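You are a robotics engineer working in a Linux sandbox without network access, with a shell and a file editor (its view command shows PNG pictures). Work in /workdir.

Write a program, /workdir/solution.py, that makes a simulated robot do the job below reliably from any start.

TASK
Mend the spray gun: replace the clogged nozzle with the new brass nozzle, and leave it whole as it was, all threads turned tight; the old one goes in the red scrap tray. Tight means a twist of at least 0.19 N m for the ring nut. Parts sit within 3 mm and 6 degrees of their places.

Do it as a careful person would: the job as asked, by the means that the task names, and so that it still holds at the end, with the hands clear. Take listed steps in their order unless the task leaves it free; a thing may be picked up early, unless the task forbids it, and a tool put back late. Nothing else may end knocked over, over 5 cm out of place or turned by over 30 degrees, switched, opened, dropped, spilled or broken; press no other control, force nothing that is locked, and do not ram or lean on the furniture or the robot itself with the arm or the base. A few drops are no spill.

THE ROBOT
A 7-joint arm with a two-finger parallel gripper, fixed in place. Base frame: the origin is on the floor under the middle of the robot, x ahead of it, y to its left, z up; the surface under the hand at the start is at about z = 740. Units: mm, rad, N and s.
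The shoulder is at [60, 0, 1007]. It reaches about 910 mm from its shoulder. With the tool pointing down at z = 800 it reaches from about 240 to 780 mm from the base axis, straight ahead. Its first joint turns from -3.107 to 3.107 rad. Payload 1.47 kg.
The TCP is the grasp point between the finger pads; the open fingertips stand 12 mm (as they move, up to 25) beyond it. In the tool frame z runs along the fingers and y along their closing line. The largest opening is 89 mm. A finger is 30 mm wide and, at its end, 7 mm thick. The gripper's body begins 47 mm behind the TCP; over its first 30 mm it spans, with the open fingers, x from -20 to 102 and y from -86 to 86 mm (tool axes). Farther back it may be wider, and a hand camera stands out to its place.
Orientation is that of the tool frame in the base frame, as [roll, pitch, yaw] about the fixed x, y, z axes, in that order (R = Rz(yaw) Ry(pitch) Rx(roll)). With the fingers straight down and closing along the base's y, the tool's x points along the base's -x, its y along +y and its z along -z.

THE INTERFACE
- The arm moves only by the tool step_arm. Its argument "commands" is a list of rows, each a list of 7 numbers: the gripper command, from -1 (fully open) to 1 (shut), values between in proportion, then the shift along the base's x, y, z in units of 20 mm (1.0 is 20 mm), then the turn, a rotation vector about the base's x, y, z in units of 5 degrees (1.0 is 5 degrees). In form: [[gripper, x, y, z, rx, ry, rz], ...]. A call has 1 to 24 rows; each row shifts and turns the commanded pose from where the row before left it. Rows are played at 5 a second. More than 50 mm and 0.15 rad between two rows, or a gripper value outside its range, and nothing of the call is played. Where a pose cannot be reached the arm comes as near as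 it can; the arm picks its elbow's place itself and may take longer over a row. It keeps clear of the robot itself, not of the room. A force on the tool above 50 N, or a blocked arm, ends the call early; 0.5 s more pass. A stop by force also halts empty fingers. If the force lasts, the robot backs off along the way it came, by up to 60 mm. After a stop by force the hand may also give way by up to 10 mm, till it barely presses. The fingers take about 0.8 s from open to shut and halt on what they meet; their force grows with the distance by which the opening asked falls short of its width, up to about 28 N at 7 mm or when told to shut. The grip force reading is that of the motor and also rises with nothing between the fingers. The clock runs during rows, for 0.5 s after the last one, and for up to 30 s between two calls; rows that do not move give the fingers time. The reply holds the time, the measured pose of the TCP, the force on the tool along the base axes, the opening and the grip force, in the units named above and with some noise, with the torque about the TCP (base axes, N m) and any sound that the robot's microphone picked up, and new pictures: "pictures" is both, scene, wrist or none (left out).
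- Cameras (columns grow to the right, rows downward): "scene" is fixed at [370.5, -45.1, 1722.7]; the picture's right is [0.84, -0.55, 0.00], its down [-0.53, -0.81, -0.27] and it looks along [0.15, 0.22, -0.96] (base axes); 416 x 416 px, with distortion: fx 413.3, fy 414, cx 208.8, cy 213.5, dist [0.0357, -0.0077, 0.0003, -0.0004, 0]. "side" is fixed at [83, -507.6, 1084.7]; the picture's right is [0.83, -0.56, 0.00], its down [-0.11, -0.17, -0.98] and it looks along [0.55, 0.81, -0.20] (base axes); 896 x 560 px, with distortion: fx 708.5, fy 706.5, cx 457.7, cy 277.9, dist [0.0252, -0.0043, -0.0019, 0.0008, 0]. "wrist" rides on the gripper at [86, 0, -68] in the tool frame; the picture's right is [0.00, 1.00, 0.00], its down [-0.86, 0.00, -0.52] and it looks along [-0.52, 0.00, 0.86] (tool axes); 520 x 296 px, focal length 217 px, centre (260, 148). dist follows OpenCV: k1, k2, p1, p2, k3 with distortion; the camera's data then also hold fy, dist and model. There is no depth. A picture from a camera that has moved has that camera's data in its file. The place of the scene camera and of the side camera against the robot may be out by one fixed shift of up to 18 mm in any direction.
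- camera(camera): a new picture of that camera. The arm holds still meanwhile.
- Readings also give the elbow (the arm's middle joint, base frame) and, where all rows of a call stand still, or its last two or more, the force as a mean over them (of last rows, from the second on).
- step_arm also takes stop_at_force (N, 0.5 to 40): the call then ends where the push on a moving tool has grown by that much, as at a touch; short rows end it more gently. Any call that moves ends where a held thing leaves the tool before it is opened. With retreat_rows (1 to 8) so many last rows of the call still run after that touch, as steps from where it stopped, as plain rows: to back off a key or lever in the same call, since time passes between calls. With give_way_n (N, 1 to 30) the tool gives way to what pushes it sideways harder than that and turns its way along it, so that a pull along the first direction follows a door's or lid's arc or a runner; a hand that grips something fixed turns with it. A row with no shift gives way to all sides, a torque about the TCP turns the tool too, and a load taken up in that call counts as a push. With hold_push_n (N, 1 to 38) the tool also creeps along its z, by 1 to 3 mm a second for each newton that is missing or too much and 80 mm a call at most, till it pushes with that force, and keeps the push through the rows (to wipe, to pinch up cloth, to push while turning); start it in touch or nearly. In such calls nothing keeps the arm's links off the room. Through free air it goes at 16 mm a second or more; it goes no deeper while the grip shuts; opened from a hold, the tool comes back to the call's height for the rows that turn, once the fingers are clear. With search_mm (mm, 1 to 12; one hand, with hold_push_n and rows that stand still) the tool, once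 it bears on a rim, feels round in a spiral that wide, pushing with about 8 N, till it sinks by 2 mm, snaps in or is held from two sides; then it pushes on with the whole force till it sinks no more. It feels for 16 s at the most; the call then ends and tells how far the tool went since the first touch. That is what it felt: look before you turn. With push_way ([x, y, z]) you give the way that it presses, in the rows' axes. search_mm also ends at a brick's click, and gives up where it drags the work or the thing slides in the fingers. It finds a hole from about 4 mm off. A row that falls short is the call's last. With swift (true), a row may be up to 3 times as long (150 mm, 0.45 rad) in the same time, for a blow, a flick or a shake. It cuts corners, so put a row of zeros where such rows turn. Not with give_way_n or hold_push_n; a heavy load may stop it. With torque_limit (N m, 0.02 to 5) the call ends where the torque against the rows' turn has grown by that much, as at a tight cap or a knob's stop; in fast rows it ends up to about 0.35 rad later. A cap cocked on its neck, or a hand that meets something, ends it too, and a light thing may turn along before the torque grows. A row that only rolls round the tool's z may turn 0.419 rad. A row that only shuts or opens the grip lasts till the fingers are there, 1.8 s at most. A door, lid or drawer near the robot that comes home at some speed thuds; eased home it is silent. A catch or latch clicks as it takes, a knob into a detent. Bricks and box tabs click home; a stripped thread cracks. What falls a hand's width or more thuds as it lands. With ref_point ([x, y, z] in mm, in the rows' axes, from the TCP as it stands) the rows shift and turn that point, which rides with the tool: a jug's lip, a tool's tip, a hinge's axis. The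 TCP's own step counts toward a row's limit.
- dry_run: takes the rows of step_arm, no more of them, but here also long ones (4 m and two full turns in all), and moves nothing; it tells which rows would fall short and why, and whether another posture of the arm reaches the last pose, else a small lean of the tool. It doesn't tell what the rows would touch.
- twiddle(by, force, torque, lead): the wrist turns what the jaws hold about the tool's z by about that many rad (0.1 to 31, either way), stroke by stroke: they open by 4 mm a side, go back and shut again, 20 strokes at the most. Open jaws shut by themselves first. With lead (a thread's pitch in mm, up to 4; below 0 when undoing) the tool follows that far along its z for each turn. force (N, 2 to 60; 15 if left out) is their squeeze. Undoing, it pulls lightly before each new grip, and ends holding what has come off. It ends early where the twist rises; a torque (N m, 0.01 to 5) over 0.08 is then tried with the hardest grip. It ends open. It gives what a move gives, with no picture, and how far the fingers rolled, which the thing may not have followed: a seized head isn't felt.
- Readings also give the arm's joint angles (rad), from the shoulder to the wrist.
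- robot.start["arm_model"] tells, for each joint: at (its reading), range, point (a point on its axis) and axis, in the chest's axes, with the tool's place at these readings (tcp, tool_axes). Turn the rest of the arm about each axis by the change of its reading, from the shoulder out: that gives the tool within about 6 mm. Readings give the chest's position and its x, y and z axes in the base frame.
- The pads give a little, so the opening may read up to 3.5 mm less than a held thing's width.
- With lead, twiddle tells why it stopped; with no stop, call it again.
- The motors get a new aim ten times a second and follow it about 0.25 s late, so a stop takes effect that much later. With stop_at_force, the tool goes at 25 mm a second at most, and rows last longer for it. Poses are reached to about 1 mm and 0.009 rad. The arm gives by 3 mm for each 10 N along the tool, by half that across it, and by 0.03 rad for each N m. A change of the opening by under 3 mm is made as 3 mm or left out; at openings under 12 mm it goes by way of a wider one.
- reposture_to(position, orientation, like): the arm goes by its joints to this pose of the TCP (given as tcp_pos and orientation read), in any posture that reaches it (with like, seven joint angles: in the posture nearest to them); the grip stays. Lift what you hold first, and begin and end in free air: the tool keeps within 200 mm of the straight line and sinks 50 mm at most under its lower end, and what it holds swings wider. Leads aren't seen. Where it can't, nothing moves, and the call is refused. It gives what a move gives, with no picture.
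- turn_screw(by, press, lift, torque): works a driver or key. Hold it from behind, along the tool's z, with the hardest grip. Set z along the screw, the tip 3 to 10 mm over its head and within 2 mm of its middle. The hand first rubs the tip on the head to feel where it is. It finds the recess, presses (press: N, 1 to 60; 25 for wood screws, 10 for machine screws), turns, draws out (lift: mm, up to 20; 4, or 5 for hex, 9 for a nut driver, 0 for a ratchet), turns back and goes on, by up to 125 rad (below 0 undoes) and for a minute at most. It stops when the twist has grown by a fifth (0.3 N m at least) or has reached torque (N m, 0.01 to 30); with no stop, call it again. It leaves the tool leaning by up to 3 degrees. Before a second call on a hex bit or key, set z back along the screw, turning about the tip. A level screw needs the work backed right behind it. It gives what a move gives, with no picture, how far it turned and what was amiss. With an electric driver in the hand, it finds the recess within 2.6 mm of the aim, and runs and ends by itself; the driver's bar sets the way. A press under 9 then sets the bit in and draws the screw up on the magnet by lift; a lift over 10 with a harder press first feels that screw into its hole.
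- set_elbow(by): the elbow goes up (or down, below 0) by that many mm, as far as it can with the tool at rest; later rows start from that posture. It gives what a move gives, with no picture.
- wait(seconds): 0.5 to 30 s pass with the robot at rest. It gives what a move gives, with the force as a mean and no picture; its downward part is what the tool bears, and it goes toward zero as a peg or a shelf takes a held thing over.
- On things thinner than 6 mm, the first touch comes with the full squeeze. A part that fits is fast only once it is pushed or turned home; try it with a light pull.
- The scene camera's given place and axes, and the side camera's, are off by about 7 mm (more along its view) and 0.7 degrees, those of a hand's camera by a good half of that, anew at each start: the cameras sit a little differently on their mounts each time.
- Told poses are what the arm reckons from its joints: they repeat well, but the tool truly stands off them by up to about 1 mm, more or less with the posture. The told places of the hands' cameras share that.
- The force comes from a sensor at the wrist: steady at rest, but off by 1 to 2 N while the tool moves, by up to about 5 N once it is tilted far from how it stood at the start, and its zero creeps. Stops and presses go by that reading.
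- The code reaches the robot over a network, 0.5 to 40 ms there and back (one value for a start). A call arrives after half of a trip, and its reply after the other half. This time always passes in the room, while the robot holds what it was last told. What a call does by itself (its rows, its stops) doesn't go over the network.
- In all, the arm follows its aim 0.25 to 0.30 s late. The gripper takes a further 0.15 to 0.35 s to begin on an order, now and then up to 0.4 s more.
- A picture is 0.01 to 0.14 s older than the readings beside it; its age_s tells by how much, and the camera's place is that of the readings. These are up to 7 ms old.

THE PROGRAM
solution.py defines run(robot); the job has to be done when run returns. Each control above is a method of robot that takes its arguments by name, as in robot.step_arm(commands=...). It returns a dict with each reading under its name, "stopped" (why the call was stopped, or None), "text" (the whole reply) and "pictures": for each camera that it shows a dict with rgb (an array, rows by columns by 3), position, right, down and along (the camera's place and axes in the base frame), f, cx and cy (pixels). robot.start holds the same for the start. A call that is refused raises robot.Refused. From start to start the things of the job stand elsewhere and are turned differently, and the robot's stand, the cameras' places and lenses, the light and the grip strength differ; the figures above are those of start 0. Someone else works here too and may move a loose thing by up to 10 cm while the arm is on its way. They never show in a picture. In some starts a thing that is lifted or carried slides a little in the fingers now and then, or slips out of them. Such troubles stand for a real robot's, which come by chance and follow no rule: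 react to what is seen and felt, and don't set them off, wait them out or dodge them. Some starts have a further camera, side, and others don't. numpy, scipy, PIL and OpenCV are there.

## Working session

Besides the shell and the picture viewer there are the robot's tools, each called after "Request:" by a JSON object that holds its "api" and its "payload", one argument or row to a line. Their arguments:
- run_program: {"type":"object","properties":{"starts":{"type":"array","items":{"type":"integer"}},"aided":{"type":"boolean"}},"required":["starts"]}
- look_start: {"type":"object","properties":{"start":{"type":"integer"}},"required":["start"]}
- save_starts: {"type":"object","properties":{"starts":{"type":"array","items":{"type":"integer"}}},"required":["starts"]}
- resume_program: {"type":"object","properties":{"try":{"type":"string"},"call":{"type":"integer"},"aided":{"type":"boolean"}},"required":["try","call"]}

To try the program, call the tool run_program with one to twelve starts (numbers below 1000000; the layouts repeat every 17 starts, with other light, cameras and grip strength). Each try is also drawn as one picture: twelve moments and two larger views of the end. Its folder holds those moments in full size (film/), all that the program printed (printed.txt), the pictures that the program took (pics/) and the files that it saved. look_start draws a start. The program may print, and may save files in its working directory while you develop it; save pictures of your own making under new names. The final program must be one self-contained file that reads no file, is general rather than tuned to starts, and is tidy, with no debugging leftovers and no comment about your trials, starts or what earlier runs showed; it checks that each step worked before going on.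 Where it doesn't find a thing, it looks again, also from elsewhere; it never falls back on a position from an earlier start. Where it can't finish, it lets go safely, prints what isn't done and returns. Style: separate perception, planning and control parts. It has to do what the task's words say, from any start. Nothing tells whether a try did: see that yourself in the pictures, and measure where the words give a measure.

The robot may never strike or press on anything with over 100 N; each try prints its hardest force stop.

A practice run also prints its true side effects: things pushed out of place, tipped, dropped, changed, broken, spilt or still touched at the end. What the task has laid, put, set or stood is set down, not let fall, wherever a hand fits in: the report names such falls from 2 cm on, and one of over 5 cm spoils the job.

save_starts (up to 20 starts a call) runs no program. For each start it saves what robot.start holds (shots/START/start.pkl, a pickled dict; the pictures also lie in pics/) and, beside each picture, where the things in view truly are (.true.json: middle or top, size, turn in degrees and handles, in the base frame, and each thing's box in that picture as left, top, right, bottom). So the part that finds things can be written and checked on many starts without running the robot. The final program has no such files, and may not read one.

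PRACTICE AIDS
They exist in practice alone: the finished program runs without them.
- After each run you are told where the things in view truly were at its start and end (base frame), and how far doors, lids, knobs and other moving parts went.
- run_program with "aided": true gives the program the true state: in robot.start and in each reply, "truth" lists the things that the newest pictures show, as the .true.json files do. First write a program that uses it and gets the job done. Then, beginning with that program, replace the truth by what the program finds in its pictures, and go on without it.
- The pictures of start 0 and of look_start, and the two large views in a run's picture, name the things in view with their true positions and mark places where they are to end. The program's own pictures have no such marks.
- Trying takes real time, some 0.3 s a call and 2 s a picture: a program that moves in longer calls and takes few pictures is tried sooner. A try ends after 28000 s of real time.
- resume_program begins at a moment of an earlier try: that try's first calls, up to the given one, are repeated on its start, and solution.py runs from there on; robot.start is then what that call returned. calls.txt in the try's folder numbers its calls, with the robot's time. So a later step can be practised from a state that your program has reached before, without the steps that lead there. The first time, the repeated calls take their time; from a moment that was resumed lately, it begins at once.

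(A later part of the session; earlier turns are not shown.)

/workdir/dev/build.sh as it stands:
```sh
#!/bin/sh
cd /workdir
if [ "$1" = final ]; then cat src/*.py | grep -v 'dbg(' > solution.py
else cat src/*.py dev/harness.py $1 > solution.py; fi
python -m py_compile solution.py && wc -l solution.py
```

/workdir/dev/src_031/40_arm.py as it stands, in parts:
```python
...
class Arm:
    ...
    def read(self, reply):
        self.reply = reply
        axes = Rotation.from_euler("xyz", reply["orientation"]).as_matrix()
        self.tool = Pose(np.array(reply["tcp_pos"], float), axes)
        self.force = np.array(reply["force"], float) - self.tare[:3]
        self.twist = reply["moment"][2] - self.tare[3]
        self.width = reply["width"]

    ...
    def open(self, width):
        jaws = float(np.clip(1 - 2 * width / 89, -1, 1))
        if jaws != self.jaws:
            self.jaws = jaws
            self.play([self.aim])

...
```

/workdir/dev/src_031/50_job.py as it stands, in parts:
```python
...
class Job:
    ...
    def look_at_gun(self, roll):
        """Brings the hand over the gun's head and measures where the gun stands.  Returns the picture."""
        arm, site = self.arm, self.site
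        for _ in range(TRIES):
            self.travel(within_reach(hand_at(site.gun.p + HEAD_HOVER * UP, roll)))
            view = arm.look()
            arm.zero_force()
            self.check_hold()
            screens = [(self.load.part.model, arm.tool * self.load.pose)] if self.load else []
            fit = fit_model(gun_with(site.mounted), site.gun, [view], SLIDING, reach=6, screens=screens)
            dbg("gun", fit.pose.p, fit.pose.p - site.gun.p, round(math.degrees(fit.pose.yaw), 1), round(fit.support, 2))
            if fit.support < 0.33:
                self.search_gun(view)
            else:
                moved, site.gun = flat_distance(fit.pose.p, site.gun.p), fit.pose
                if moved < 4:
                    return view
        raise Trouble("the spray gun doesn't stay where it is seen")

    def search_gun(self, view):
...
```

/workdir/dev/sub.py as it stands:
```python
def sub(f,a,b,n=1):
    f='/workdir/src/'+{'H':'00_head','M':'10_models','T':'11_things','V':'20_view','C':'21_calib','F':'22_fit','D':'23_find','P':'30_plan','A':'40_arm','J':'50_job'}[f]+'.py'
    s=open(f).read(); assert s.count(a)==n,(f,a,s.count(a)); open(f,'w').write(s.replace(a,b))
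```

```bash
cd /workdir && python - <<'EOF'
exec(open('dev/sub.py').read())
sub('J', '''        """Brings the hand over the gun's head and measures where the gun stands.  Returns the picture."""
        arm, site = self.arm, self.site
''', '''        """Brings the hand over the gun's head and measures where the gun stands.  Returns the picture."""
        arm, site, least = self.arm, self.site, 0.3
''')
sub('J', '''            if fit.support < 0.33:
                self.search_gun(view)
''', '''            if fit.support < least:
                self.search_gun(view)
                least = 0.18    # a place that a search has just given needs less proof
''')
EOF
diff -r src dev/src_031; dev/build.sh; cat dev/brief.sh
```

```text
diff -r src/50_job.py dev/src_031/50_job.py
127c127
<         arm, site, least = self.arm, self.site, 0.3
---
>         arm, site = self.arm, self.site
136c136
<             if fit.support < least:
---
>             if fit.support < 0.33:
138d137
<                 least = 0.18    # a place that a search has just given needs less proof
2068 solution.py
#!/bin/sh
for d in /workdir/runs/$1_*; do echo "== ${d##*/}"; grep -E "DROP|putting|located|stopping|not done|mended|again|SETTLE|Error|SOUND|looking" $d/log.txt | grep -v "^\[2[0-9] .*located" | sed 's/; putting that right//' | cut -c1-130; done
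```

```bash
cd /workdir && cat src/30_plan.py
```

```text
# ============================================================================
# Planning
# ============================================================================

ROLL_LIMIT = 2.25     # of the camera's side, from the outward direction
WRIST = 247.0         # the wrist's distance behind the TCP
HOVER = 50.0          # the hand looks from this far behind a grasp
HEAD_HOVER = 232.0    # the TCP's height above the bench when it is over the gun's head
OPENING = 14.0        # how much wider than a part the jaws open
LEAN_SEEN = 0.06      # a smaller lean of a part is within the error of the pictures


@dataclass
class Grasp:
    tool: Pose
    width: float              # of the part between the jaws
    kind: str = "axial"       # or "turning" or "moving"
    cost: float = 0.0         # how much less it is liked than the best
    extra: float = OPENING    # how much wider the jaws open

    @property
    def opening(self):
        return self.width + self.extra


@dataclass
class Load:
    """A part in the jaws, with its pose in the tool frame."""
    part: Part
    pose: Pose
    grasp: Grasp


def roll_of(tool):
    return wrap(yaw_and_tilt(tool.R)[0] - azimuth(tool.p))


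def hand_at(point, roll, tilt=0.0):
    return Pose(np.array(point, float), tool_axes(azimuth(point) + roll, tilt))


def backed_off(tool, by):
    return tool.shifted(-by * tool.axis)


def overreach(tool):
    """By how much a pose lies beyond the arm's reach, judged by the place of the wrist."""
    wrist = backed_off(tool, WRIST).p - SHOULDER
    return math.hypot(math.hypot(*wrist[:2]) - 76 * max(-tool.axis[2], 0), wrist[2]) - 645


def is_reachable(tool, spare=0.0):
    """Whether the arm gets to a pose, with so many mm to spare at its wrist."""
    slant = math.pi - tool.lean
    return (overreach(tool) < 5 - spare and radius_of(backed_off(tool, WRIST).p) > 200 + 70 * slant + spare
            and abs(roll_of(tool)) < ROLL_LIMIT - 0.4 * slant - spare / 100)


def within_reach(tool):
    """The pose, drawn in towards the robot as far as the arm's reach asks."""
    for _ in range(400):
        if overreach(tool) < -2:
            break
        tool = tool.shifted(-heading(azimuth(tool.p)))
    return tool


def line_of_poses(start, start_roll, goal, step, swing):
    """Poses along a straight line; the hand turns the way round that its wrist allows."""
    sweep = azimuth(goal.p) + roll_of(goal) - azimuth(start.p) - start_roll
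    rest = rotvec_of(turn(-sweep * UP) @ goal.R @ start.R.T)
    count = math.ceil(max(np.linalg.norm(goal.p - start.p) / step, (abs(sweep) + np.linalg.norm(rest)) / swing, 1))
    return [Pose(start.p + share * (goal.p - start.p), turn(share * sweep * UP) @ turn(share * rest) @ start.R)
            for share in np.arange(1, count + 1) / count]


def way_across(start, start_roll, goal):
    """Poses within reach from `start` to `goal`.  A leaning hand comes upright to turn, lest the wrist flip over."""
    ends = [start, goal]
    if abs(roll_of(goal) - start_roll) > 0.4:
        ends[1:1] = [within_reach(hand_at(end.p, roll_of(end))) for end in ends if end.lean < math.pi - 0.3]
    rolls = [start_roll, *map(roll_of, ends[1:])]
    return [within_reach(pose) for first, roll, second in zip(ends, rolls, ends[1:])
            for pose in line_of_poses(first, roll, second, 30, 0.13)]


def survey_poses(centre, level, side):
    """Five views of the bench around `centre`, from different places and with the hand turned differently."""
    out = azimuth(centre)
    middle = at_height(SHOULDER + np.clip(radius_of(centre) - 50, 380, 520) * heading(out), level + 330)
    return [hand_at(middle + side * aside * heading(out + math.pi / 2), side * roll, math.radians(tilt))
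            for aside, roll, tilt in ((80, 2.25, 20), (0, 1.2, -10), (0, 0, 25), (0, -1.2, -10), (-80, -2.25, 20))]


def righted(axes):
    """The axes after the shortest turn that brings their z upright."""
    return turn(unit(np.cross(axes[:, 2], UP)) * math.acos(np.clip(axes[2, 2], -1, 1))) @ axes


def axial_grasps(part, pose):
    """Grasps from above along the axis of an upright part: the ones with which it goes on the gun."""
    axis = pose.axis if pose.lean > LEAN_SEEN else UP
    lean = turn(np.cross(UP, axis))
    return [Grasp(Pose(part.middle(pose) + (part.hold + higher - part.height / 2) * axis, lean @ tool_axes(yaw)),
                  part.width, cost=2 * higher)
            for higher in (0, 2.5) for yaw in np.arange(36) * math.pi / 18]


def fingertip_corners(tool, width):
    return tool.apply([(x, 0, fingertip_reach(width)) for x in (-15, 15)])


def turning_grasps(part, pose):
    """Grasps from which a quarter turn about the closing line stands a lying part up, or lays a flipped one down.

    The hand leans over the side of the part that is to come up, so that it clears the bench before and after.
    """
    lying, grasps = is_lying(pose), []
    more = (pose.lean - math.pi / 2) / 2 if lying else 0.0
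    for side in [bearing(pose.axis)] if lying else np.arange(12) * math.pi / 6:
        for axes in (tool_axes(side, -math.radians(33) - more), tool_axes(side + math.pi, math.radians(57) + more)):
            tool = backed_off(Pose(part.middle(pose), axes), fingertip_reach(part.width) - 10)
            tool = tool.shifted(max(part.lowest(pose) + 1.3 - fingertip_corners(tool, part.width)[:, 2].min(), 0) * UP)
            short = part.foot_room - pose.undo(fingertip_corners(tool, part.width))[:, 2].min()
            grasps.append(Grasp(tool.shifted(max(short, 0) * lying * heading(side)), part.width, "turning"))
    return grasps


def quarter_turned(axes, tool):
    """A part's axes after the quarter turn that goes with a turning grasp."""
    if abs(axes[2, 2]) < 0.7:
        return righted(axes)
    return turn(unit(np.cross(UP, tool.axis)) * math.pi / 2) @ axes


def pinches(part, pose):
    """Ways to pinch a part: the hand's yaw, the two places that the pads meet, and how much it is disliked.

    A part that has rolled against something may leave room only for a pinch along it or askew.
    """
    along, found = bearing(pose.axis), []
    for yaw in [along] if is_lying(pose) else np.arange(6) * math.pi / 6:
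        found.append((yaw, part.middle(pose) + np.outer((-0.5, 0.5), part.width * heading(yaw + math.pi / 2)), 0))
    outline = part.model.outline(pose, pose.p + 2000 * UP)[0]
    for yaw in along + np.arange(12) * math.pi / 12 if is_lying(pose) else ():
        across = outline @ heading(yaw + math.pi / 2)
        ends = np.array([outline[abs(across - end) < 0.7].mean(0) for end in (across.min(), across.max())])
        found.append((yaw, ends, 6 + 0.3 * abs((ends[1] - ends[0]) @ heading(yaw))))
    return found


def moving_grasps(part, pose):
    """Grasps of all kinds with a level closing line, good enough to carry a part to a better place."""
    grasps, lowest = [], part.lowest(pose)
    for (yaw, ends, dislike), half, tilt, aside, depth in itertools.product(
            pinches(part, pose), (0, math.pi), (0, -20, 20, -36, 36, 55), (0, -4, 4, -8, 8, -12, 12), (9, 6.5, 4)):
        axes = tool_axes(yaw + half, math.radians(tilt))
        width = abs((ends[1] - ends[0]) @ axes[:, 1])
        tool = Pose(ends.mean(0) - axes @ (aside, 0, fingertip_reach(width) - depth), axes)
        corners, touch = fingertip_corners(tool, width), tool.undo(ends)
        on_pads = np.abs(touch[:, 0]).max() < 13.5 and touch[:, 2].max() < fingertip_reach(width) - 2.5
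        on_flange = part is CAP and not dislike and pose.undo(corners)[:, 2].min() < part.foot_room
        if corners[:, 2].min() > lowest + 1.3 and on_pads and not on_flange:
            cost = 12 + 0.4 * abs(aside) + 0.3 * (9 - depth) ** 2 + abs(tilt) / 8 + dislike
            grasps.append(Grasp(tool, width, "moving", cost))
    return grasps


@functools.lru_cache(maxsize=None)
def hand_points(width):
    """Points on the outside of the hand and wrist (tool frame), and the room that each should have."""
    tip = fingertip_reach(width)
    finger = [(x, side * (width / 2 + out), tip - back) for x in np.linspace(-15, 15, 7) for side in (-1, 1)
              for out, back in ((0, 0), (4, 0), (8, 0), (13, 15), (20, 32))]
    body = [(x, side * (width / 2 + out), z) for x in (-12, 12) for side in (-1, 1)
            for out, z in ((28, -30), (46, -52), (36, -72))]
    body += [(x * thick, y, z) for thick, z in ((26, -45), (31, -75), (36, -110), (40, -150))
             for x in (-1, 1) for y in (-50, -25, 0, 25, 50)]
    body += [(x, y, z) for x, z in ((-57, -80), (-57, -118), (72, -72), (97, -56), (113, -87)) for y in (-25, 0, 25)]
    body += [55 * heading(angle) + z * UP for angle in np.arange(8) * math.pi / 4 for z in (-180, -215, -250, -290)]
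    return np.array(finger + body, float), np.array([0.0] * len(finger) + [6.0] * len(body))


def forearm_points(tool):
    """Points on the underside of the forearm, which rises from the wrist towards the robot."""
    wrist = backed_off(tool, WRIST).p
    out, across = heading(azimuth(wrist)), heading(azimuth(wrist) + math.pi / 2)
    return np.array([wrist - back * out + aside * across + (0.4 * back - 75) * UP
                     for back in (50, 100, 150) for aside in (-50, 0, 50)])


def wrist_gap(tool, post):
    """The room between the top of an upright post and the wrist's housing, which may stand out to any side."""
    wrist = backed_off(tool, WRIST).p
    sag = 76 * max(tool.axis @ heading(azimuth(wrist)), 0)
    return max(flat_distance(wrist, post) - 170, wrist[2] - sag - 48 - post[2])


class Site:
    """What stands where on the bench, and the choice of grasps, free spots and routes among it."""

    def __init__(self):
        self.bench = Bench()
        self.gun = self.tray = self.board = None
        self.mounted = [OLD_NOZZLE, CAP, RING]
        self.loose = {}
        self.open_depth = None
        self.failed = []      # hand poses that didn't work

    @property
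    def level(self):
        return self.bench.level

    def things(self, without=None):
        """Models and poses of everything known."""
        things = [(GUN, self.gun), (AIR_INLET, self.gun), (TRAY_SHELL, self.tray), (BOARD, self.board)]
        things += [(part.model, part.on_gun(self.gun)) for part in self.mounted if part is not without]
        things += [(part.model, pose) for part, pose in self.loose.items() if part is not without]
        return [(model, pose) for model, pose in things if pose is not None]

    def gap(self, points, without=None):
        return np.min([model.gap(pose, points) for model, pose in self.things(without)], axis=0)

    def support(self, spot):
        """The height of whatever lies under a spot: the bench, the tray's floor, the board or the gun's plate."""
        heights = np.arange(0.5, 26.0)
        gaps = [model.gap(pose, at_height(spot, self.level) + heights[:, None] * UP)
                for model, pose in self.things() if model in (GUN, BOARD, TRAY_SHELL)]
        return self.level + heights[np.min(gaps, axis=0) < 0].max(initial=0.0)

    def unexplained(self, spots, part):
        """Leaves out the spots where something else is known to be, and puts last those in a loose part's shadow."""
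        def distance(spot):
            return min((other.model.gap(pose, spot + 12 * UP) for other, pose in self.loose.items()
                        if other is not part), default=math.inf)

        spots = [spot for spot in spots if AIR_INLET.gap(self.gun, spot + 42 * UP) > 15
                 and GUN.gap(self.gun, spot + 28 * UP) > 1 and distance(spot) > 5]
        return sorted(spots, key=lambda spot: -min(distance(spot), 40))

    def places_near(self, spot, part, views):
        """Groups of spots at which to try a part's model, nearest first.  The old nozzle has no telling colour."""
        spots = sorted(self.unexplained(part_spots(part, views, self.bench), part)[:4],
                       key=lambda near: flat_distance(near, spot))
        groups = [around(spot, 12, 2)] if part is OLD_NOZZLE else [[near] for near in spots]
        return [[at_height(near, z) for near in group for z in {self.level, self.support(near)}]
                for group in groups if flat_distance(group[0], spot) < 200]

    def has_place_for(self, part):
        """Whether a part could be on the gun's head, with no other part in its seat."""
        return all(other is part or other.seat != part.seat for other in self.mounted)

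    def is_on_head(self, pose):
        return pose.p[2] > self.level + HEAD_TOP - 30

    def handle_roll(self):
        """The roll that has the camera in line with the gun's handle."""
        return wrap(self.gun.yaw - azimuth(self.gun.p), math.pi)

    def is_seated(self, part, pose, degrees):
        """Whether a part is on its seat; the cap may be turned by so many degrees."""
        seat = part.on_gun(self.gun)
        return (flat_distance(pose.p, seat.p) < 3.0 and abs(pose.p[2] - seat.p[2]) < 2.5 and pose.lean < 0.09
                and (not part.keyed or abs(wrap(pose.yaw - seat.yaw, math.pi)) < math.radians(degrees)))

    def map_open_bench(self):
        """Marks where there are no unknown things, such as the leaflet: on the bench, and from there to the robot."""
        bench, chart = self.bench, self.bench.chart
        known = self.gap(np.dstack([chart.xy, np.full(bench.top.shape, self.level + 10)])) < 45
        before = chart.hull(np.vstack([bench.proven, around(SHOULDER, 200)]))
        free = before & (bench.wood | ~bench.top & (radius_of(chart.xy) < 350))
        self.open_depth = chart.depth(~opened(~(free | known), 4))

    def room(self, tool, width, without=None, load=None):
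        """The hand's least distance from known things, and how far it reaches out over the unknown."""
        points, margins = hand_points(round(width))
        points, margins = np.vstack([tool.apply(points), forearm_points(tool)]), np.pad(margins, (0, 9), "edge")
        height = points[:, 2] - self.level
        gap = min((self.gap(points, without) - margins).min(), height[margins > 0].min() + 8)
        gap = min(gap, wrist_gap(tool, self.gun.p + (CAP.seat + CAP.height) * UP))
        if load is not None:
            size = math.hypot(load.part.width, load.part.height) / 2
            gap = min(gap, self.gap(load.part.middle(tool * load.pose)[None])[0] - size)
        beyond = -self.bench.chart.value(self.open_depth, points) - 0.3 * height
        return gap, beyond[height < 290].max(initial=0.0)

    def merit(self, grasp, part, roll):
        """Higher for a surer grasp with more room, with less turning from `roll`, and with the wrist well bent."""
        tool = grasp.tool
        if not is_reachable(tool) or any(np.linalg.norm(tool.p - other.p) < 5 and np.trace(tool.R.T @ other.R) > 2.9
                                         for other in self.failed):
            return -math.inf
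        gap, overhang = self.room(tool, grasp.opening, part)
        if gap < 0.5:
            return -math.inf
        strain = abs(roll_of(tool) - roll) + 40 * max(tool.axis @ heading(azimuth(tool.p)) - 0.45, 0)
        return 3 * min(gap, 4) + min(gap, 15) - 0.25 * overhang - strain - grasp.cost

    def has_way_in(self, grasp, part):
        """Whether the hand can come in to a grasp, and the jaws shut on nothing else, such as the tray's wall."""
        if self.room(grasp.tool, grasp.width, part)[0] < 0.5:
            return False
        hover = backed_off(grasp.tool, HOVER)
        way = [backed_off(grasp.tool, by) for by in (12, 30)] + [hover.shifted(by * UP) for by in range(0, 200, 30)]
        return all(self.room(tool, grasp.opening, part)[0] > 0.5 for tool in way)

    def ranked(self, grasps, part, roll):
        """The grasps that can be done, best first; where room is short the jaws open less."""
        grasps = grasps + [dataclasses.replace(grasp, cost=grasp.cost + 7, extra=OPENING / 2) for grasp in grasps]
        merits = np.array([self.merit(grasp, part, roll) for grasp in grasps])
        return (grasps[k] for k in np.argsort(-merits) if merits[k] > -math.inf and self.has_way_in(grasps[k], part))

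    def grasp(self, part, pose, roll, to_fit):
        """The best grasp of a loose part, or None.  One that is `to_fit` on the gun has to come upright.

        The cap's turn is measured best with the camera in line with its horns.
        """
        direct = axial_grasps(part, pose) if is_upright(pose) else turning_grasps(part, pose) if to_fit else []
        for grasp in direct if part.keyed and to_fit and is_upright(pose) else ():
            grasp.cost += 12 * abs(math.sin(grasp.tool.yaw - pose.yaw))
            grasp.cost += 12 * (abs(roll_of(part.on_gun(self.gun) * pose.inverse() * grasp.tool)) > 1.9)
        return next(self.ranked(direct + moving_grasps(part, pose), part, roll), None)

    def free_spots(self, near, clear):
        """Spots on the bench, nearest first, with bare wood for `clear` all round them."""
        chart = self.bench.chart
        spots = np.dstack([chart.xy, np.full(chart.xy.shape[:2], self.level)])[::5, ::5].reshape(-1, 3)
        spots = spots[(radius_of(spots) > 340) & (radius_of(spots) < 630) & (self.bench.inside(spots) > clear)]
        spots = spots[(chart.value(self.open_depth, spots) > clear) & (self.gap(spots + 10 * UP) > clear)]
        return spots[np.argsort(np.linalg.norm((spots - near)[:, :2], axis=1))]

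    def set_downs(self, load, axes, spot, roll):
        """Ways, best first, to rest a held part on a spot, with these axes turned about the vertical."""
        tools = [load.part.resting(turn(yaw * UP) @ axes, spot) * load.pose.inverse()
                 for yaw in np.arange(12) * math.pi / 6]
        return self.ranked([Grasp(tool, load.grasp.width) for tool in tools], load.part, roll)

    def can_go_on(self, part, pose):
        """Whether a part at this pose is upright or can be stood up from there, with room to spare."""
        return is_upright(pose) or any(is_reachable(grasp.tool, 25) and self.merit(grasp, part, 0.0) > 20
                                       and self.has_way_in(grasp, part) for grasp in turning_grasps(part, pose))

    def parking(self, load, axes, near, roll):
        """A way to set a held part down on a free spot, with room to go on with it from there."""
        part = load.part
        for clear in (85, 65, 45):
            for spot in self.free_spots(near, clear)[:30]:
                for way in itertools.islice(self.set_downs(load, axes, spot, roll), 4):
                    gap, overhang = self.room(way.tool, way.opening, part)
                    if gap > clear / 7 and overhang < 100 - clear and self.can_go_on(part, way.tool * load.pose):
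                        return way
        raise Trouble(f"there is no free spot for the {part.name}")

    def seating(self, load, roll):
        """The hand pose that has the held part on its seat: turned by `roll`, or with the cap as it was before."""
        seat = load.part.on_gun(self.gun)
        tools = [Pose(seat.p, seat.R @ turn(yaw * UP)) * load.pose.inverse() for yaw in np.arange(180) * math.pi / 90]
        if load.part.keyed:
            return tools[0] if abs(roll_of(tools[0])) < 2.0 else tools[90]
        return min(tools, key=lambda tool: abs(roll_of(tool) - roll))

    def route(self, start, start_roll, goal, width, load):
        """Up, across and down again, no higher than the things on the way ask for."""
        ceiling = max(self.level + 275, start.p[2], goal.p[2])
        for height in np.append(np.arange(max(start.p[2], goal.p[2]), ceiling, 25), ceiling):
            first, second = (within_reach(Pose(at_height(end.p, height), end.R)) for end in (start, goal))
            across = way_across(first, start_roll, second)
            rooms = np.array([self.room(tool, width, load=load) for tool in across[:-1] or [first]])
            if rooms[:, 0].min() > 10 and rooms[:, 1].max() < 25:
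                break
        return [first, *across, goal]
```

Request:
{"api": "run_program", "payload": {
  "starts": [1097,1041],
  "aided": true
}}

```text
start 1097: the program ran to its end; ended at 531 s after 257 calls; force stops 0; side effects: none; picture: runs/039_start1097/film.png
truly, at the start (base frame, mm): plaster spray gun middle [648.0, -35.0, 818.0], turned -74.0 degrees; brass nozzle middle [714.0, 207.0, 751.0], turned -97.0 degrees; air cap middle [636.0, 4.0, 914.0], turned -74.0 degrees; ring nut middle [636.0, 4.0, 893.0], turned -74.0 degrees; clogged nozzle middle [636.0, 4.0, 902.0], turned -74.0 degrees; gun scrap top [610.0, -290.0, 744.0], turned -61.0 degrees; red scrap tray middle [610.0, -290.0, 752.0], turned -61.0 degrees
truly, at the end (base frame, mm): plaster spray gun middle [648.0, -35.0, 818.0], turned -74.0 degrees; brass nozzle middle [636.0, 4.0, 902.0], turned 151.0 degrees; air cap middle [636.0, 4.0, 914.0], turned -71.0 degrees; ring nut middle [636.0, 4.0, 893.0], turned 107.0 degrees; clogged nozzle middle [611.0, -289.0, 762.0], turned -133.0 degrees; gun scrap top [610.0, -290.0, 744.0], turned -61.0 degrees; red scrap tray middle [610.0, -290.0, 752.0], turned -61.0 degrees; spray gun leaflet middle [885.0, -157.0, 873.0], turned -81.0 degrees; blue work shorts middle [794.0, -527.0, 773.0], its own corners (two of the hem, then the upper outer ends) [[784.0, -572.0, 741.0], [913.0, -563.0, 741.0], [912.0, -459.0, 746.0], [764.0, -433.0, 742.0]], the middle of its top edge [870.0, -506.0, 741.0], 18% lying open

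start 1041: the program ran to its end; ended at 376 s after 191 calls; force stops 0; side effects: none; picture: runs/039_start1041/film.png
truly, at the start (base frame, mm): plaster spray gun middle [427.0, 363.0, 818.0], turned -73.0 degrees; brass nozzle middle [261.0, 544.0, 758.0], turned -45.0 degrees; air cap middle [416.0, 401.0, 914.0], turned -73.0 degrees; ring nut middle [416.0, 401.0, 893.0], turned -73.0 degrees; clogged nozzle middle [416.0, 401.0, 902.0], turned -73.0 degrees; gun scrap top [616.0, 241.0, 744.0], turned -51.0 degrees; spares board middle [322.0, 569.0, 751.0], turned -45.0 degrees; red scrap tray middle [616.0, 241.0, 752.0], turned -51.0 degrees
truly, at the end (base frame, mm): plaster spray gun middle [427.0, 363.0, 818.0], turned -73.0 degrees; brass nozzle middle [416.0, 401.0, 902.0], turned -65.0 degrees; air cap middle [416.0, 401.0, 914.0], turned -72.0 degrees; ring nut middle [416.0, 401.0, 893.0], turned -137.0 degrees; clogged nozzle middle [616.0, 243.0, 762.0], turned -103.0 degrees; gun scrap top [616.0, 241.0, 744.0], turned -51.0 degrees; red scrap tray middle [616.0, 241.0, 752.0], turned -51.0 degrees; blue work shorts middle [934.0, 190.0, 773.0], its own corners (two of the hem, then the upper outer ends) [[958.0, 150.0, 741.0], [1044.0, 248.0, 741.0], [969.0, 321.0, 746.0], [846.0, 235.0, 742.0]], the middle of its top edge [973.0, 258.0, 741.0], 18% lying open
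```

```bash
cd /workdir && dev/brief.sh 039; grep -E "\] gun " runs/039_start1097/log.txt | cut -c1-120; grep -E "tight" runs/039_start1097/log.txt | tail -2
```

```text
== 039_start1041
[108 207s] search [-0.5 -0.7 -0.8] [-0.1  0.1  0.9] stopped in row 2: it sank and bears again, or is held from two sides; the comm
[191 376s] the spray gun is mended
== 039_start1097
[114 226s] located brass nozzle [515.6 248.4 750.3] 88.9 25
[130 264s] located brass nozzle [489.7 223.3 757.7] 0.9 -4
[142 291s] search [-0.6 -0.5  1.3] [-0.6 -0.1  1.2] stopped in row 2: it sank and bears again, or is held from two sides; the comm
[151 311s] the air cap isn't where it was
[170 353s] located air cap [ 561.4 -190.3  758.1] 0.6 48
[257 531s] the spray gun is mended
[16 29s] gun [637.    2.9 739.9] [-0.1  0.   0. ] -73.7 0.36
[18 33s] gun [636.6   3.1 739.9] [-0.4  0.1  0. ] -73.7 0.4
[20 38s] gun [637.2   3.3 739.9] [0.6 0.3 0. ] -73.6 0.49
[28 60s] gun [636.8   3.2 740.1] [-0.3  0.1  0. ] -73.8 0.54
[76 149s] gun [637.1   3.1 740.1] [ 0.3 -0.1  0. ] -73.7 0.49
[87 172s] gun [637.1   3.4 740.1] [-0.   0.3  0. ] -73.7 0.49
[138 282s] gun [636.6   3.1 740.1] [-0.4 -0.3  0. ] -73.8 0.35
[178 376s] gun [637.    2.6 740.1] [ 0.1 -0.5  0. ] -73.6 0.52
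[196 414s] gun [637.4   1.5 740.1] [ 0.3 -1.3  0. ] -73.8 0.33
[242 496s] tight 0.27 0.14 [0.2 0.  2.2] 55.9
[244 498s] tight 0.31 0.105 [ 0.2 -0.2  2.2] 55.9
```

```bash
cd /workdir && dev/build.sh final && cp solution.py dev/final_040.py && rm -rf dev/src_040 && cp -r src dev/src_040 && awk 'length>120' solution.py | wc -l; grep -nE "dbg|truth|open\(\"|pickle|start [0-9]|TODO" solution.py; python -m pyflakes solution.py 2>&1 | head; diff dev/final_031.py solution.py
```

```text
2007 solution.py
0
python3.13: No module named pyflakes
1561c1561
<         arm, site = self.arm, self.site
---
>         arm, site, least = self.arm, self.site, 0.3
1569c1569
<             if fit.support < 0.33:
---
>             if fit.support < least:
1570a1571
>                 least = 0.18    # a place that a search has just given needs less proof
```

Request:
{"api": "run_program", "payload": {
  "starts": [224,225,226,227,228,229,230,231,232,233,234,235]
}}

```text
start 224: the program ran to its end; ended at 403 s after 197 calls; force stops 0; side effects: none; picture: runs/040_start224/film.png
truly, at the start (base frame, mm): plaster spray gun middle [525.0, 132.0, 818.0], turned -69.0 degrees; brass nozzle middle [559.0, 345.0, 768.0], turned 34.0 degrees; air cap middle [511.0, 170.0, 914.0], turned -69.0 degrees; ring nut middle [511.0, 170.0, 893.0], turned -69.0 degrees; clogged nozzle middle [511.0, 170.0, 902.0], turned -69.0 degrees; gun scrap top [596.0, -131.0, 744.0], turned -88.0 degrees; red scrap tray middle [596.0, -131.0, 752.0], turned -88.0 degrees
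truly, at the end (base frame, mm): plaster spray gun middle [525.0, 132.0, 818.0], turned -69.0 degrees; brass nozzle middle [511.0, 170.0, 902.0], turned 18.0 degrees; air cap middle [511.0, 170.0, 914.0], turned -69.0 degrees; ring nut middle [511.0, 170.0, 893.0], turned -154.0 degrees; clogged nozzle middle [596.0, -132.0, 762.0], turned -9.0 degrees; gun scrap top [596.0, -131.0, 744.0], turned -88.0 degrees; red scrap tray middle [596.0, -131.0, 752.0], turned -88.0 degrees; blue work shorts middle [744.0, -327.0, 773.0], its own corners (two of the hem, then the upper outer ends) [[734.0, -372.0, 741.0], [863.0, -363.0, 741.0], [862.0, -259.0, 746.0], [714.0, -233.0, 742.0]], the middle of its top edge [820.0, -306.0, 741.0], 18% lying open; spray gun leaflet middle [863.0, 151.0, 873.0], turned -96.0 degrees
the spray gun is mended

start 225: the program ran to its end; ended at 383 s after 193 calls; force stops 0; side effects: none; picture: runs/040_start225/film.png
truly, at the start (base frame, mm): plaster spray gun middle [427.0, 362.0, 818.0], turned -73.0 degrees; brass nozzle middle [261.0, 544.0, 758.0], turned -45.0 degrees; air cap middle [416.0, 401.0, 914.0], turned -73.0 degrees; ring nut middle [416.0, 401.0, 893.0], turned -73.0 degrees; clogged nozzle middle [416.0, 401.0, 902.0], turned -73.0 degrees; gun scrap top [616.0, 241.0, 744.0], turned -51.0 degrees; spares board middle [322.0, 569.0, 751.0], turned -45.0 degrees
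truly, at the end (base frame, mm): plaster spray gun middle [427.0, 362.0, 818.0], turned -73.0 degrees; brass nozzle middle [416.0, 402.0, 902.0], turned -84.0 degrees; air cap middle [416.0, 401.0, 914.0], turned -73.0 degrees; ring nut middle [416.0, 401.0, 893.0], turned -139.0 degrees; clogged nozzle middle [615.0, 243.0, 762.0], turned -103.0 degrees; gun scrap top [616.0, 241.0, 744.0], turned -51.0 degrees; red scrap tray middle [616.0, 241.0, 752.0], turned -51.0 degrees; blue work shorts middle [934.0, 189.0, 773.0], its own corners (two of the hem, then the upper outer ends) [[958.0, 150.0, 741.0], [1044.0, 248.0, 741.0], [969.0, 321.0, 746.0], [847.0, 234.0, 742.0]], the middle of its top edge [973.0, 257.0, 741.0], 18% lying open; spray gun leaflet middle [702.0, 639.0, 873.0], turned -54.0 degrees
the spray gun is mended

start 226: the program ran to its end; ended at 469 s after 233 calls; force stops 0; side effects: none; picture: runs/040_start226/film.png
truly, at the start (base frame, mm): plaster spray gun middle [498.0, -182.0, 818.0], turned -160.0 degrees; brass nozzle middle [638.0, 49.0, 751.0], turned -102.0 degrees; air cap middle [536.0, -168.0, 914.0], turned -160.0 degrees; ring nut middle [536.0, -168.0, 893.0], turned -160.0 degrees; clogged nozzle middle [536.0, -168.0, 902.0], turned -160.0 degrees; gun scrap top [555.0, -435.0, 744.0], turned -90.0 degrees
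truly, at the end (base frame, mm): plaster spray gun middle [498.0, -182.0, 818.0], turned -160.0 degrees; brass nozzle middle [537.0, -169.0, 902.0], turned -121.0 degrees; air cap middle [537.0, -169.0, 914.0], turned -160.0 degrees; ring nut middle [536.0, -169.0, 893.0], turned 33.0 degrees; clogged nozzle middle [555.0, -435.0, 762.0], turned 170.0 degrees; gun scrap top [555.0, -435.0, 744.0], turned -90.0 degrees; red scrap tray middle [555.0, -435.0, 752.0], turned -90.0 degrees; blue work shorts middle [744.0, -677.0, 773.0], its own corners (two of the hem, then the upper outer ends) [[734.0, -722.0, 741.0], [863.0, -713.0, 741.0], [862.0, -609.0, 746.0], [714.0, -583.0, 742.0]], the middle of its top edge [820.0, -656.0, 741.0], 18% lying open; spray gun leaflet middle [894.0, -232.0, 873.0], turned -87.0 degrees
the air cap has slipped out; putting that right
the ring nut has slipped out; putting that right
the spray gun is mended

start 227: the program ran to its end; ended at 728 s after 366 calls; force stops 0; side effects: none; picture: runs/040_start227/film.png
truly, at the start (base frame, mm): plaster spray gun middle [640.0, 231.0, 818.0], turned -123.0 degrees; brass nozzle middle [555.0, 459.0, 758.0], turned -75.0 degrees; air cap middle [662.0, 265.0, 914.0], turned -123.0 degrees; ring nut middle [662.0, 265.0, 893.0], turned -123.0 degrees; clogged nozzle middle [662.0, 265.0, 902.0], turned -123.0 degrees; gun scrap top [569.0, 29.0, 744.0], turned -90.0 degrees
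truly, at the end (base frame, mm): plaster spray gun middle [639.0, 231.0, 818.0], turned -123.0 degrees; brass nozzle middle [661.0, 265.0, 902.0], turned -92.0 degrees; air cap middle [661.0, 265.0, 914.0], turned -122.0 degrees; ring nut middle [662.0, 265.0, 893.0], turned 144.0 degrees; clogged nozzle middle [569.0, 32.0, 762.0], turned -146.0 degrees; gun scrap top [569.0, 29.0, 744.0], turned -90.0 degrees; red scrap tray middle [569.0, 29.0, 752.0], turned -90.0 degrees; blue work shorts middle [744.0, -227.0, 773.0], its own corners (two of the hem, then the upper outer ends) [[734.0, -272.0, 741.0], [863.0, -263.0, 741.0], [862.0, -159.0, 746.0], [714.0, -133.0, 742.0]], the middle of its top edge [820.0, -206.0, 741.0], 18% lying open; spray gun leaflet middle [876.0, 217.0, 873.0], turned -87.0 degrees
the ring nut has slipped out; putting that right
the air cap has slipped out; putting that right
the head isn't whole and tight; taking the ring nut off again
the air cap doesn't sit right; putting that right
the spray gun is mended

start 228: the program ran to its end; ended at 375 s after 192 calls; force stops 0; side effects: none; picture: runs/040_start228/film.png
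truly, at the start (base frame, mm): plaster spray gun middle [547.0, 184.0, 818.0], turned -153.0 degrees; brass nozzle middle [607.0, 401.0, 758.0], turned -63.0 degrees; air cap middle [583.0, 203.0, 914.0], turned -153.0 degrees; ring nut middle [583.0, 203.0, 893.0], turned -153.0 degrees; clogged nozzle middle [583.0, 203.0, 902.0], turned -153.0 degrees; gun scrap top [587.0, -26.0, 744.0], turned -90.0 degrees
truly, at the end (base frame, mm): plaster spray gun middle [547.0, 184.0, 818.0], turned -153.0 degrees; brass nozzle middle [584.0, 203.0, 902.0], turned -80.0 degrees; air cap middle [583.0, 203.0, 914.0], turned -152.0 degrees; ring nut middle [583.0, 203.0, 893.0], turned -163.0 degrees; clogged nozzle middle [587.0, -27.0, 762.0], turned 178.0 degrees; gun scrap top [588.0, -26.0, 744.0], turned -90.0 degrees; red scrap tray middle [588.0, -26.0, 752.0], turned -90.0 degrees; spray gun leaflet middle [847.0, 151.0, 873.0], turned -77.0 degrees; blue work shorts middle [744.0, -277.0, 773.0], its own corners (two of the hem, then the upper outer ends) [[734.0, -322.0, 741.0], [863.0, -313.0, 741.0], [862.0, -209.0, 746.0], [714.0, -183.0, 742.0]], the middle of its top edge [820.0, -256.0, 741.0], 18% lying open
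the spray gun is mended

start 229: the program ran to its end; ended at 397 s after 195 calls; force stops 0; side effects: none; picture: runs/040_start229/film.png
truly, at the start (base frame, mm): plaster spray gun middle [634.0, -220.0, 818.0], turned -60.0 degrees; brass nozzle middle [611.0, 92.0, 758.0], turned -176.0 degrees; air cap middle [614.0, -184.0, 914.0], turned -60.0 degrees; ring nut middle [614.0, -184.0, 893.0], turned -60.0 degrees; clogged nozzle middle [614.0, -184.0, 902.0], turned -60.0 degrees; gun scrap top [541.0, -428.0, 744.0], turned -90.0 degrees; spares board middle [580.0, 25.0, 751.0], turned -90.0 degrees
truly, at the end (base frame, mm): plaster spray gun middle [634.0, -219.0, 818.0], turned -60.0 degrees; brass nozzle middle [614.0, -185.0, 902.0], turned -118.0 degrees; air cap middle [615.0, -184.0, 914.0], turned -60.0 degrees; ring nut middle [614.0, -184.0, 893.0], turned 100.0 degrees; clogged nozzle middle [540.0, -429.0, 762.0], turned -90.0 degrees; gun scrap top [541.0, -428.0, 744.0], turned -90.0 degrees; red scrap tray middle [541.0, -428.0, 752.0], turned -90.0 degrees; blue work shorts middle [744.0, -676.0, 773.0], its own corners (two of the hem, then the upper outer ends) [[734.0, -722.0, 741.0], [863.0, -713.0, 741.0], [862.0, -609.0, 746.0], [714.0, -583.0, 742.0]], the middle of its top edge [820.0, -656.0, 741.0], 18% lying open; spray gun leaflet middle [880.0, -256.0, 873.0], turned -97.0 degrees
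the spray gun is mended

start 230: the program ran to its end; ended at 462 s after 233 calls; force stops 0; side effects: none; picture: runs/040_start230/film.png
truly, at the start (base frame, mm): plaster spray gun middle [648.0, -35.0, 818.0], turned -74.0 degrees; brass nozzle middle [714.0, 207.0, 751.0], turned -97.0 degrees; air cap middle [636.0, 4.0, 914.0], turned -74.0 degrees; ring nut middle [636.0, 4.0, 893.0], turned -74.0 degrees; clogged nozzle middle [636.0, 4.0, 902.0], turned -74.0 degrees; gun scrap top [610.0, -290.0, 744.0], turned -61.0 degrees
truly, at the end (base frame, mm): plaster spray gun middle [648.0, -35.0, 818.0], turned -74.0 degrees; brass nozzle middle [636.0, 4.0, 902.0], turned 145.0 degrees; air cap middle [636.0, 4.0, 914.0], turned -75.0 degrees; ring nut middle [636.0, 4.0, 893.0], turned 91.0 degrees; clogged nozzle middle [612.0, -291.0, 762.0], turned -133.0 degrees; gun scrap top [610.0, -290.0, 744.0], turned -61.0 degrees; red scrap tray middle [610.0, -290.0, 752.0], turned -61.0 degrees; spray gun leaflet middle [885.0, -157.0, 873.0], turned -81.0 degrees; blue work shorts middle [794.0, -527.0, 773.0], its own corners (two of the hem, then the upper outer ends) [[784.0, -572.0, 741.0], [913.0, -563.0, 741.0], [912.0, -459.0, 746.0], [764.0, -433.0, 742.0]], the middle of its top edge [870.0, -506.0, 741.0], 18% lying open
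the spray gun is mended

start 231: the program ran to its end; ended at 376 s after 189 calls; force stops 0; side effects: none; picture: runs/040_start231/film.png
truly, at the start (base frame, mm): plaster spray gun middle [487.0, 155.0, 818.0], turned -76.0 degrees; brass nozzle middle [616.0, 422.0, 767.0], turned 172.0 degrees; air cap middle [477.0, 194.0, 914.0], turned -76.0 degrees; ring nut middle [477.0, 194.0, 893.0], turned -76.0 degrees; clogged nozzle middle [477.0, 194.0, 902.0], turned -76.0 degrees; gun scrap top [522.0, -77.0, 744.0], turned -129.0 degrees; spares board middle [579.0, 390.0, 751.0], turned -89.0 degrees
truly, at the end (base frame, mm): plaster spray gun middle [487.0, 155.0, 818.0], turned -76.0 degrees; brass nozzle middle [478.0, 194.0, 902.0], turned 160.0 degrees; air cap middle [478.0, 194.0, 914.0], turned -77.0 degrees; ring nut middle [477.0, 194.0, 893.0], turned -172.0 degrees; clogged nozzle middle [522.0, -77.0, 762.0], turned 163.0 degrees; gun scrap top [522.0, -77.0, 744.0], turned -129.0 degrees; red scrap tray middle [522.0, -77.0, 752.0], turned -129.0 degrees; blue work shorts middle [744.0, -327.0, 773.0], its own corners (two of the hem, then the upper outer ends) [[734.0, -372.0, 741.0], [863.0, -363.0, 741.0], [862.0, -259.0, 746.0], [714.0, -233.0, 742.0]], the middle of its top edge [820.0, -306.0, 741.0], 18% lying open; spray gun leaflet middle [865.0, 121.0, 873.0], turned -83.0 degrees
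the spray gun is mended

start 232: the program ran to its end; ended at 446 s after 227 calls; force stops 0; side effects: none; picture: runs/040_start232/film.png
truly, at the start (base frame, mm): plaster spray gun middle [727.0, 134.0, 818.0], turned -84.0 degrees; brass nozzle middle [614.0, 452.0, 751.0], turned 173.0 degrees; air cap middle [722.0, 174.0, 914.0], turned -84.0 degrees; ring nut middle [722.0, 174.0, 893.0], turned -84.0 degrees; clogged nozzle middle [722.0, 174.0, 902.0], turned -84.0 degrees; gun scrap top [647.0, -129.0, 744.0], turned -93.0 degrees; spares board middle [605.0, 368.0, 751.0], turned -97.0 degrees
truly, at the end (base frame, mm): plaster spray gun middle [727.0, 134.0, 818.0], turned -84.0 degrees; brass nozzle middle [722.0, 174.0, 902.0], turned -169.0 degrees; air cap middle [722.0, 174.0, 914.0], turned -84.0 degrees; ring nut middle [722.0, 174.0, 893.0], turned -167.0 degrees; clogged nozzle middle [648.0, -128.0, 762.0], turned -174.0 degrees; gun scrap top [647.0, -129.0, 744.0], turned -93.0 degrees; red scrap tray middle [647.0, -129.0, 752.0], turned -93.0 degrees; blue work shorts middle [794.0, -327.0, 773.0], its own corners (two of the hem, then the upper outer ends) [[784.0, -372.0, 741.0], [913.0, -363.0, 741.0], [912.0, -259.0, 746.0], [764.0, -233.0, 742.0]], the middle of its top edge [870.0, -306.0, 741.0], 18% lying open; spray gun leaflet middle [948.0, 136.0, 873.0], turned -94.0 degrees
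the spray gun is mended

start 233: the program ran to its end; ended at 408 s after 198 calls; force stops 0; side effects: none; picture: runs/040_start233/film.png
truly, at the start (base frame, mm): plaster spray gun middle [572.0, 149.0, 818.0], turned -69.0 degrees; brass nozzle middle [615.0, 436.0, 767.0], turned 94.0 degrees; air cap middle [557.0, 187.0, 914.0], turned -69.0 degrees; ring nut middle [557.0, 187.0, 893.0], turned -69.0 degrees; clogged nozzle middle [557.0, 187.0, 902.0], turned -69.0 degrees; gun scrap top [533.0, -62.0, 744.0], turned -77.0 degrees; red scrap tray middle [533.0, -62.0, 752.0], turned -77.0 degrees
truly, at the end (base frame, mm): plaster spray gun middle [572.0, 149.0, 818.0], turned -69.0 degrees; brass nozzle middle [558.0, 187.0, 902.0], turned 77.0 degrees; air cap middle [557.0, 187.0, 914.0], turned -69.0 degrees; ring nut middle [557.0, 187.0, 893.0], turned 116.0 degrees; clogged nozzle middle [534.0, -63.0, 762.0], turned -129.0 degrees; gun scrap top [533.0, -62.0, 744.0], turned -77.0 degrees; red scrap tray middle [533.0, -62.0, 752.0], turned -77.0 degrees; spray gun leaflet middle [814.0, 61.0, 873.0], turned -82.0 degrees; blue work shorts middle [744.0, -327.0, 773.0], its own corners (two of the hem, then the upper outer ends) [[734.0, -372.0, 741.0], [863.0, -363.0, 741.0], [862.0, -259.0, 746.0], [714.0, -233.0, 742.0]], the middle of its top edge [820.0, -306.0, 741.0], 18% lying open
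the spray gun is mended

start 234: the program ran to its end; ended at 463 s after 228 calls; force stops 0; side effects: none; picture: runs/040_start234/film.png
truly, at the start (base frame, mm): plaster spray gun middle [568.0, 190.0, 818.0], turned -52.0 degrees; brass nozzle middle [539.0, 408.0, 751.0], turned 114.0 degrees; air cap middle [543.0, 222.0, 914.0], turned -52.0 degrees; ring nut middle [543.0, 222.0, 893.0], turned -52.0 degrees; clogged nozzle middle [543.0, 222.0, 902.0], turned -52.0 degrees; gun scrap top [603.0, -14.0, 744.0], turned -83.0 degrees; red scrap tray middle [603.0, -14.0, 752.0], turned -83.0 degrees
truly, at the end (base frame, mm): plaster spray gun middle [568.0, 190.0, 818.0], turned -52.0 degrees; brass nozzle middle [543.0, 221.0, 902.0], turned 103.0 degrees; air cap middle [543.0, 222.0, 914.0], turned -52.0 degrees; ring nut middle [543.0, 222.0, 893.0], turned 118.0 degrees; clogged nozzle middle [603.0, -14.0, 762.0], turned -82.0 degrees; gun scrap top [603.0, -14.0, 744.0], turned -83.0 degrees; red scrap tray middle [603.0, -14.0, 752.0], turned -83.0 degrees; spray gun leaflet middle [866.0, 161.0, 873.0], turned -82.0 degrees; blue work shorts middle [794.0, -277.0, 773.0], its own corners (two of the hem, then the upper outer ends) [[784.0, -322.0, 741.0], [913.0, -313.0, 741.0], [912.0, -209.0, 746.0], [764.0, -183.0, 742.0]], the middle of its top edge [870.0, -256.0, 741.0], 18% lying open
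the spray gun is mended

start 235: the program ran to its end; ended at 388 s after 191 calls; force stops 0; side effects: none; picture: runs/040_start235/film.png
truly, at the start (base frame, mm): plaster spray gun middle [519.0, 157.0, 818.0], turned -90.0 degrees; brass nozzle middle [554.0, 348.0, 758.0], turned 131.0 degrees; air cap middle [519.0, 197.0, 914.0], turned -90.0 degrees; ring nut middle [519.0, 197.0, 893.0], turned -90.0 degrees; clogged nozzle middle [519.0, 197.0, 902.0], turned -90.0 degrees; gun scrap top [548.0, -73.0, 744.0], turned -121.0 degrees
truly, at the end (base frame, mm): plaster spray gun middle [519.0, 157.0, 818.0], turned -90.0 degrees; brass nozzle middle [520.0, 197.0, 902.0], turned 79.0 degrees; air cap middle [519.0, 197.0, 914.0], turned -90.0 degrees; ring nut middle [519.0, 197.0, 893.0], turned 161.0 degrees; clogged nozzle middle [547.0, -74.0, 762.0], turned -120.0 degrees; gun scrap top [548.0, -73.0, 744.0], turned -121.0 degrees; red scrap tray middle [548.0, -73.0, 752.0], turned -121.0 degrees; blue work shorts middle [744.0, -327.0, 773.0], its own corners (two of the hem, then the upper outer ends) [[734.0, -372.0, 741.0], [863.0, -363.0, 741.0], [862.0, -259.0, 746.0], [714.0, -233.0, 742.0]], the middle of its top edge [820.0, -306.0, 741.0], 18% lying open; spray gun leaflet middle [877.0, 113.0, 873.0], turned -101.0 degrees
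the spray gun is mended
```

```bash
cd /workdir && ls runs/040_start227; tail -n 22 runs/040_start227/calls.txt | cut -c1-260; cat runs/040_start227/printed.txt
```

```text
calls.txt
film
film.png
pics
printed.txt
solution.py
345 694.7 s step_arm
346 695.6 s step_arm
347 696.4 s step_arm
348 697.4 s step_arm
349 698.1 s step_arm
350 699.1 s step_arm
351 699.9 s step_arm
352 700.8 s step_arm
353 701.6 s step_arm
354 702.5 s step_arm
355 703.3 s step_arm
356 704.3 s step_arm
357 705.0 s step_arm
358 706.2 s step_arm
359 708.6 s step_arm
360 709.3 s step_arm
361 713.1 s step_arm
362 713.9 s step_arm
363 723.9 s step_arm
364 724.7 s step_arm
365 726.0 s step_arm
366 727.7 s step_arm
the ring nut has slipped out; putting that right
the air cap has slipped out; putting that right
the head isn't whole and tight; taking the ring nut off again
the air cap doesn't sit right; putting that right
the spray gun is mended
```

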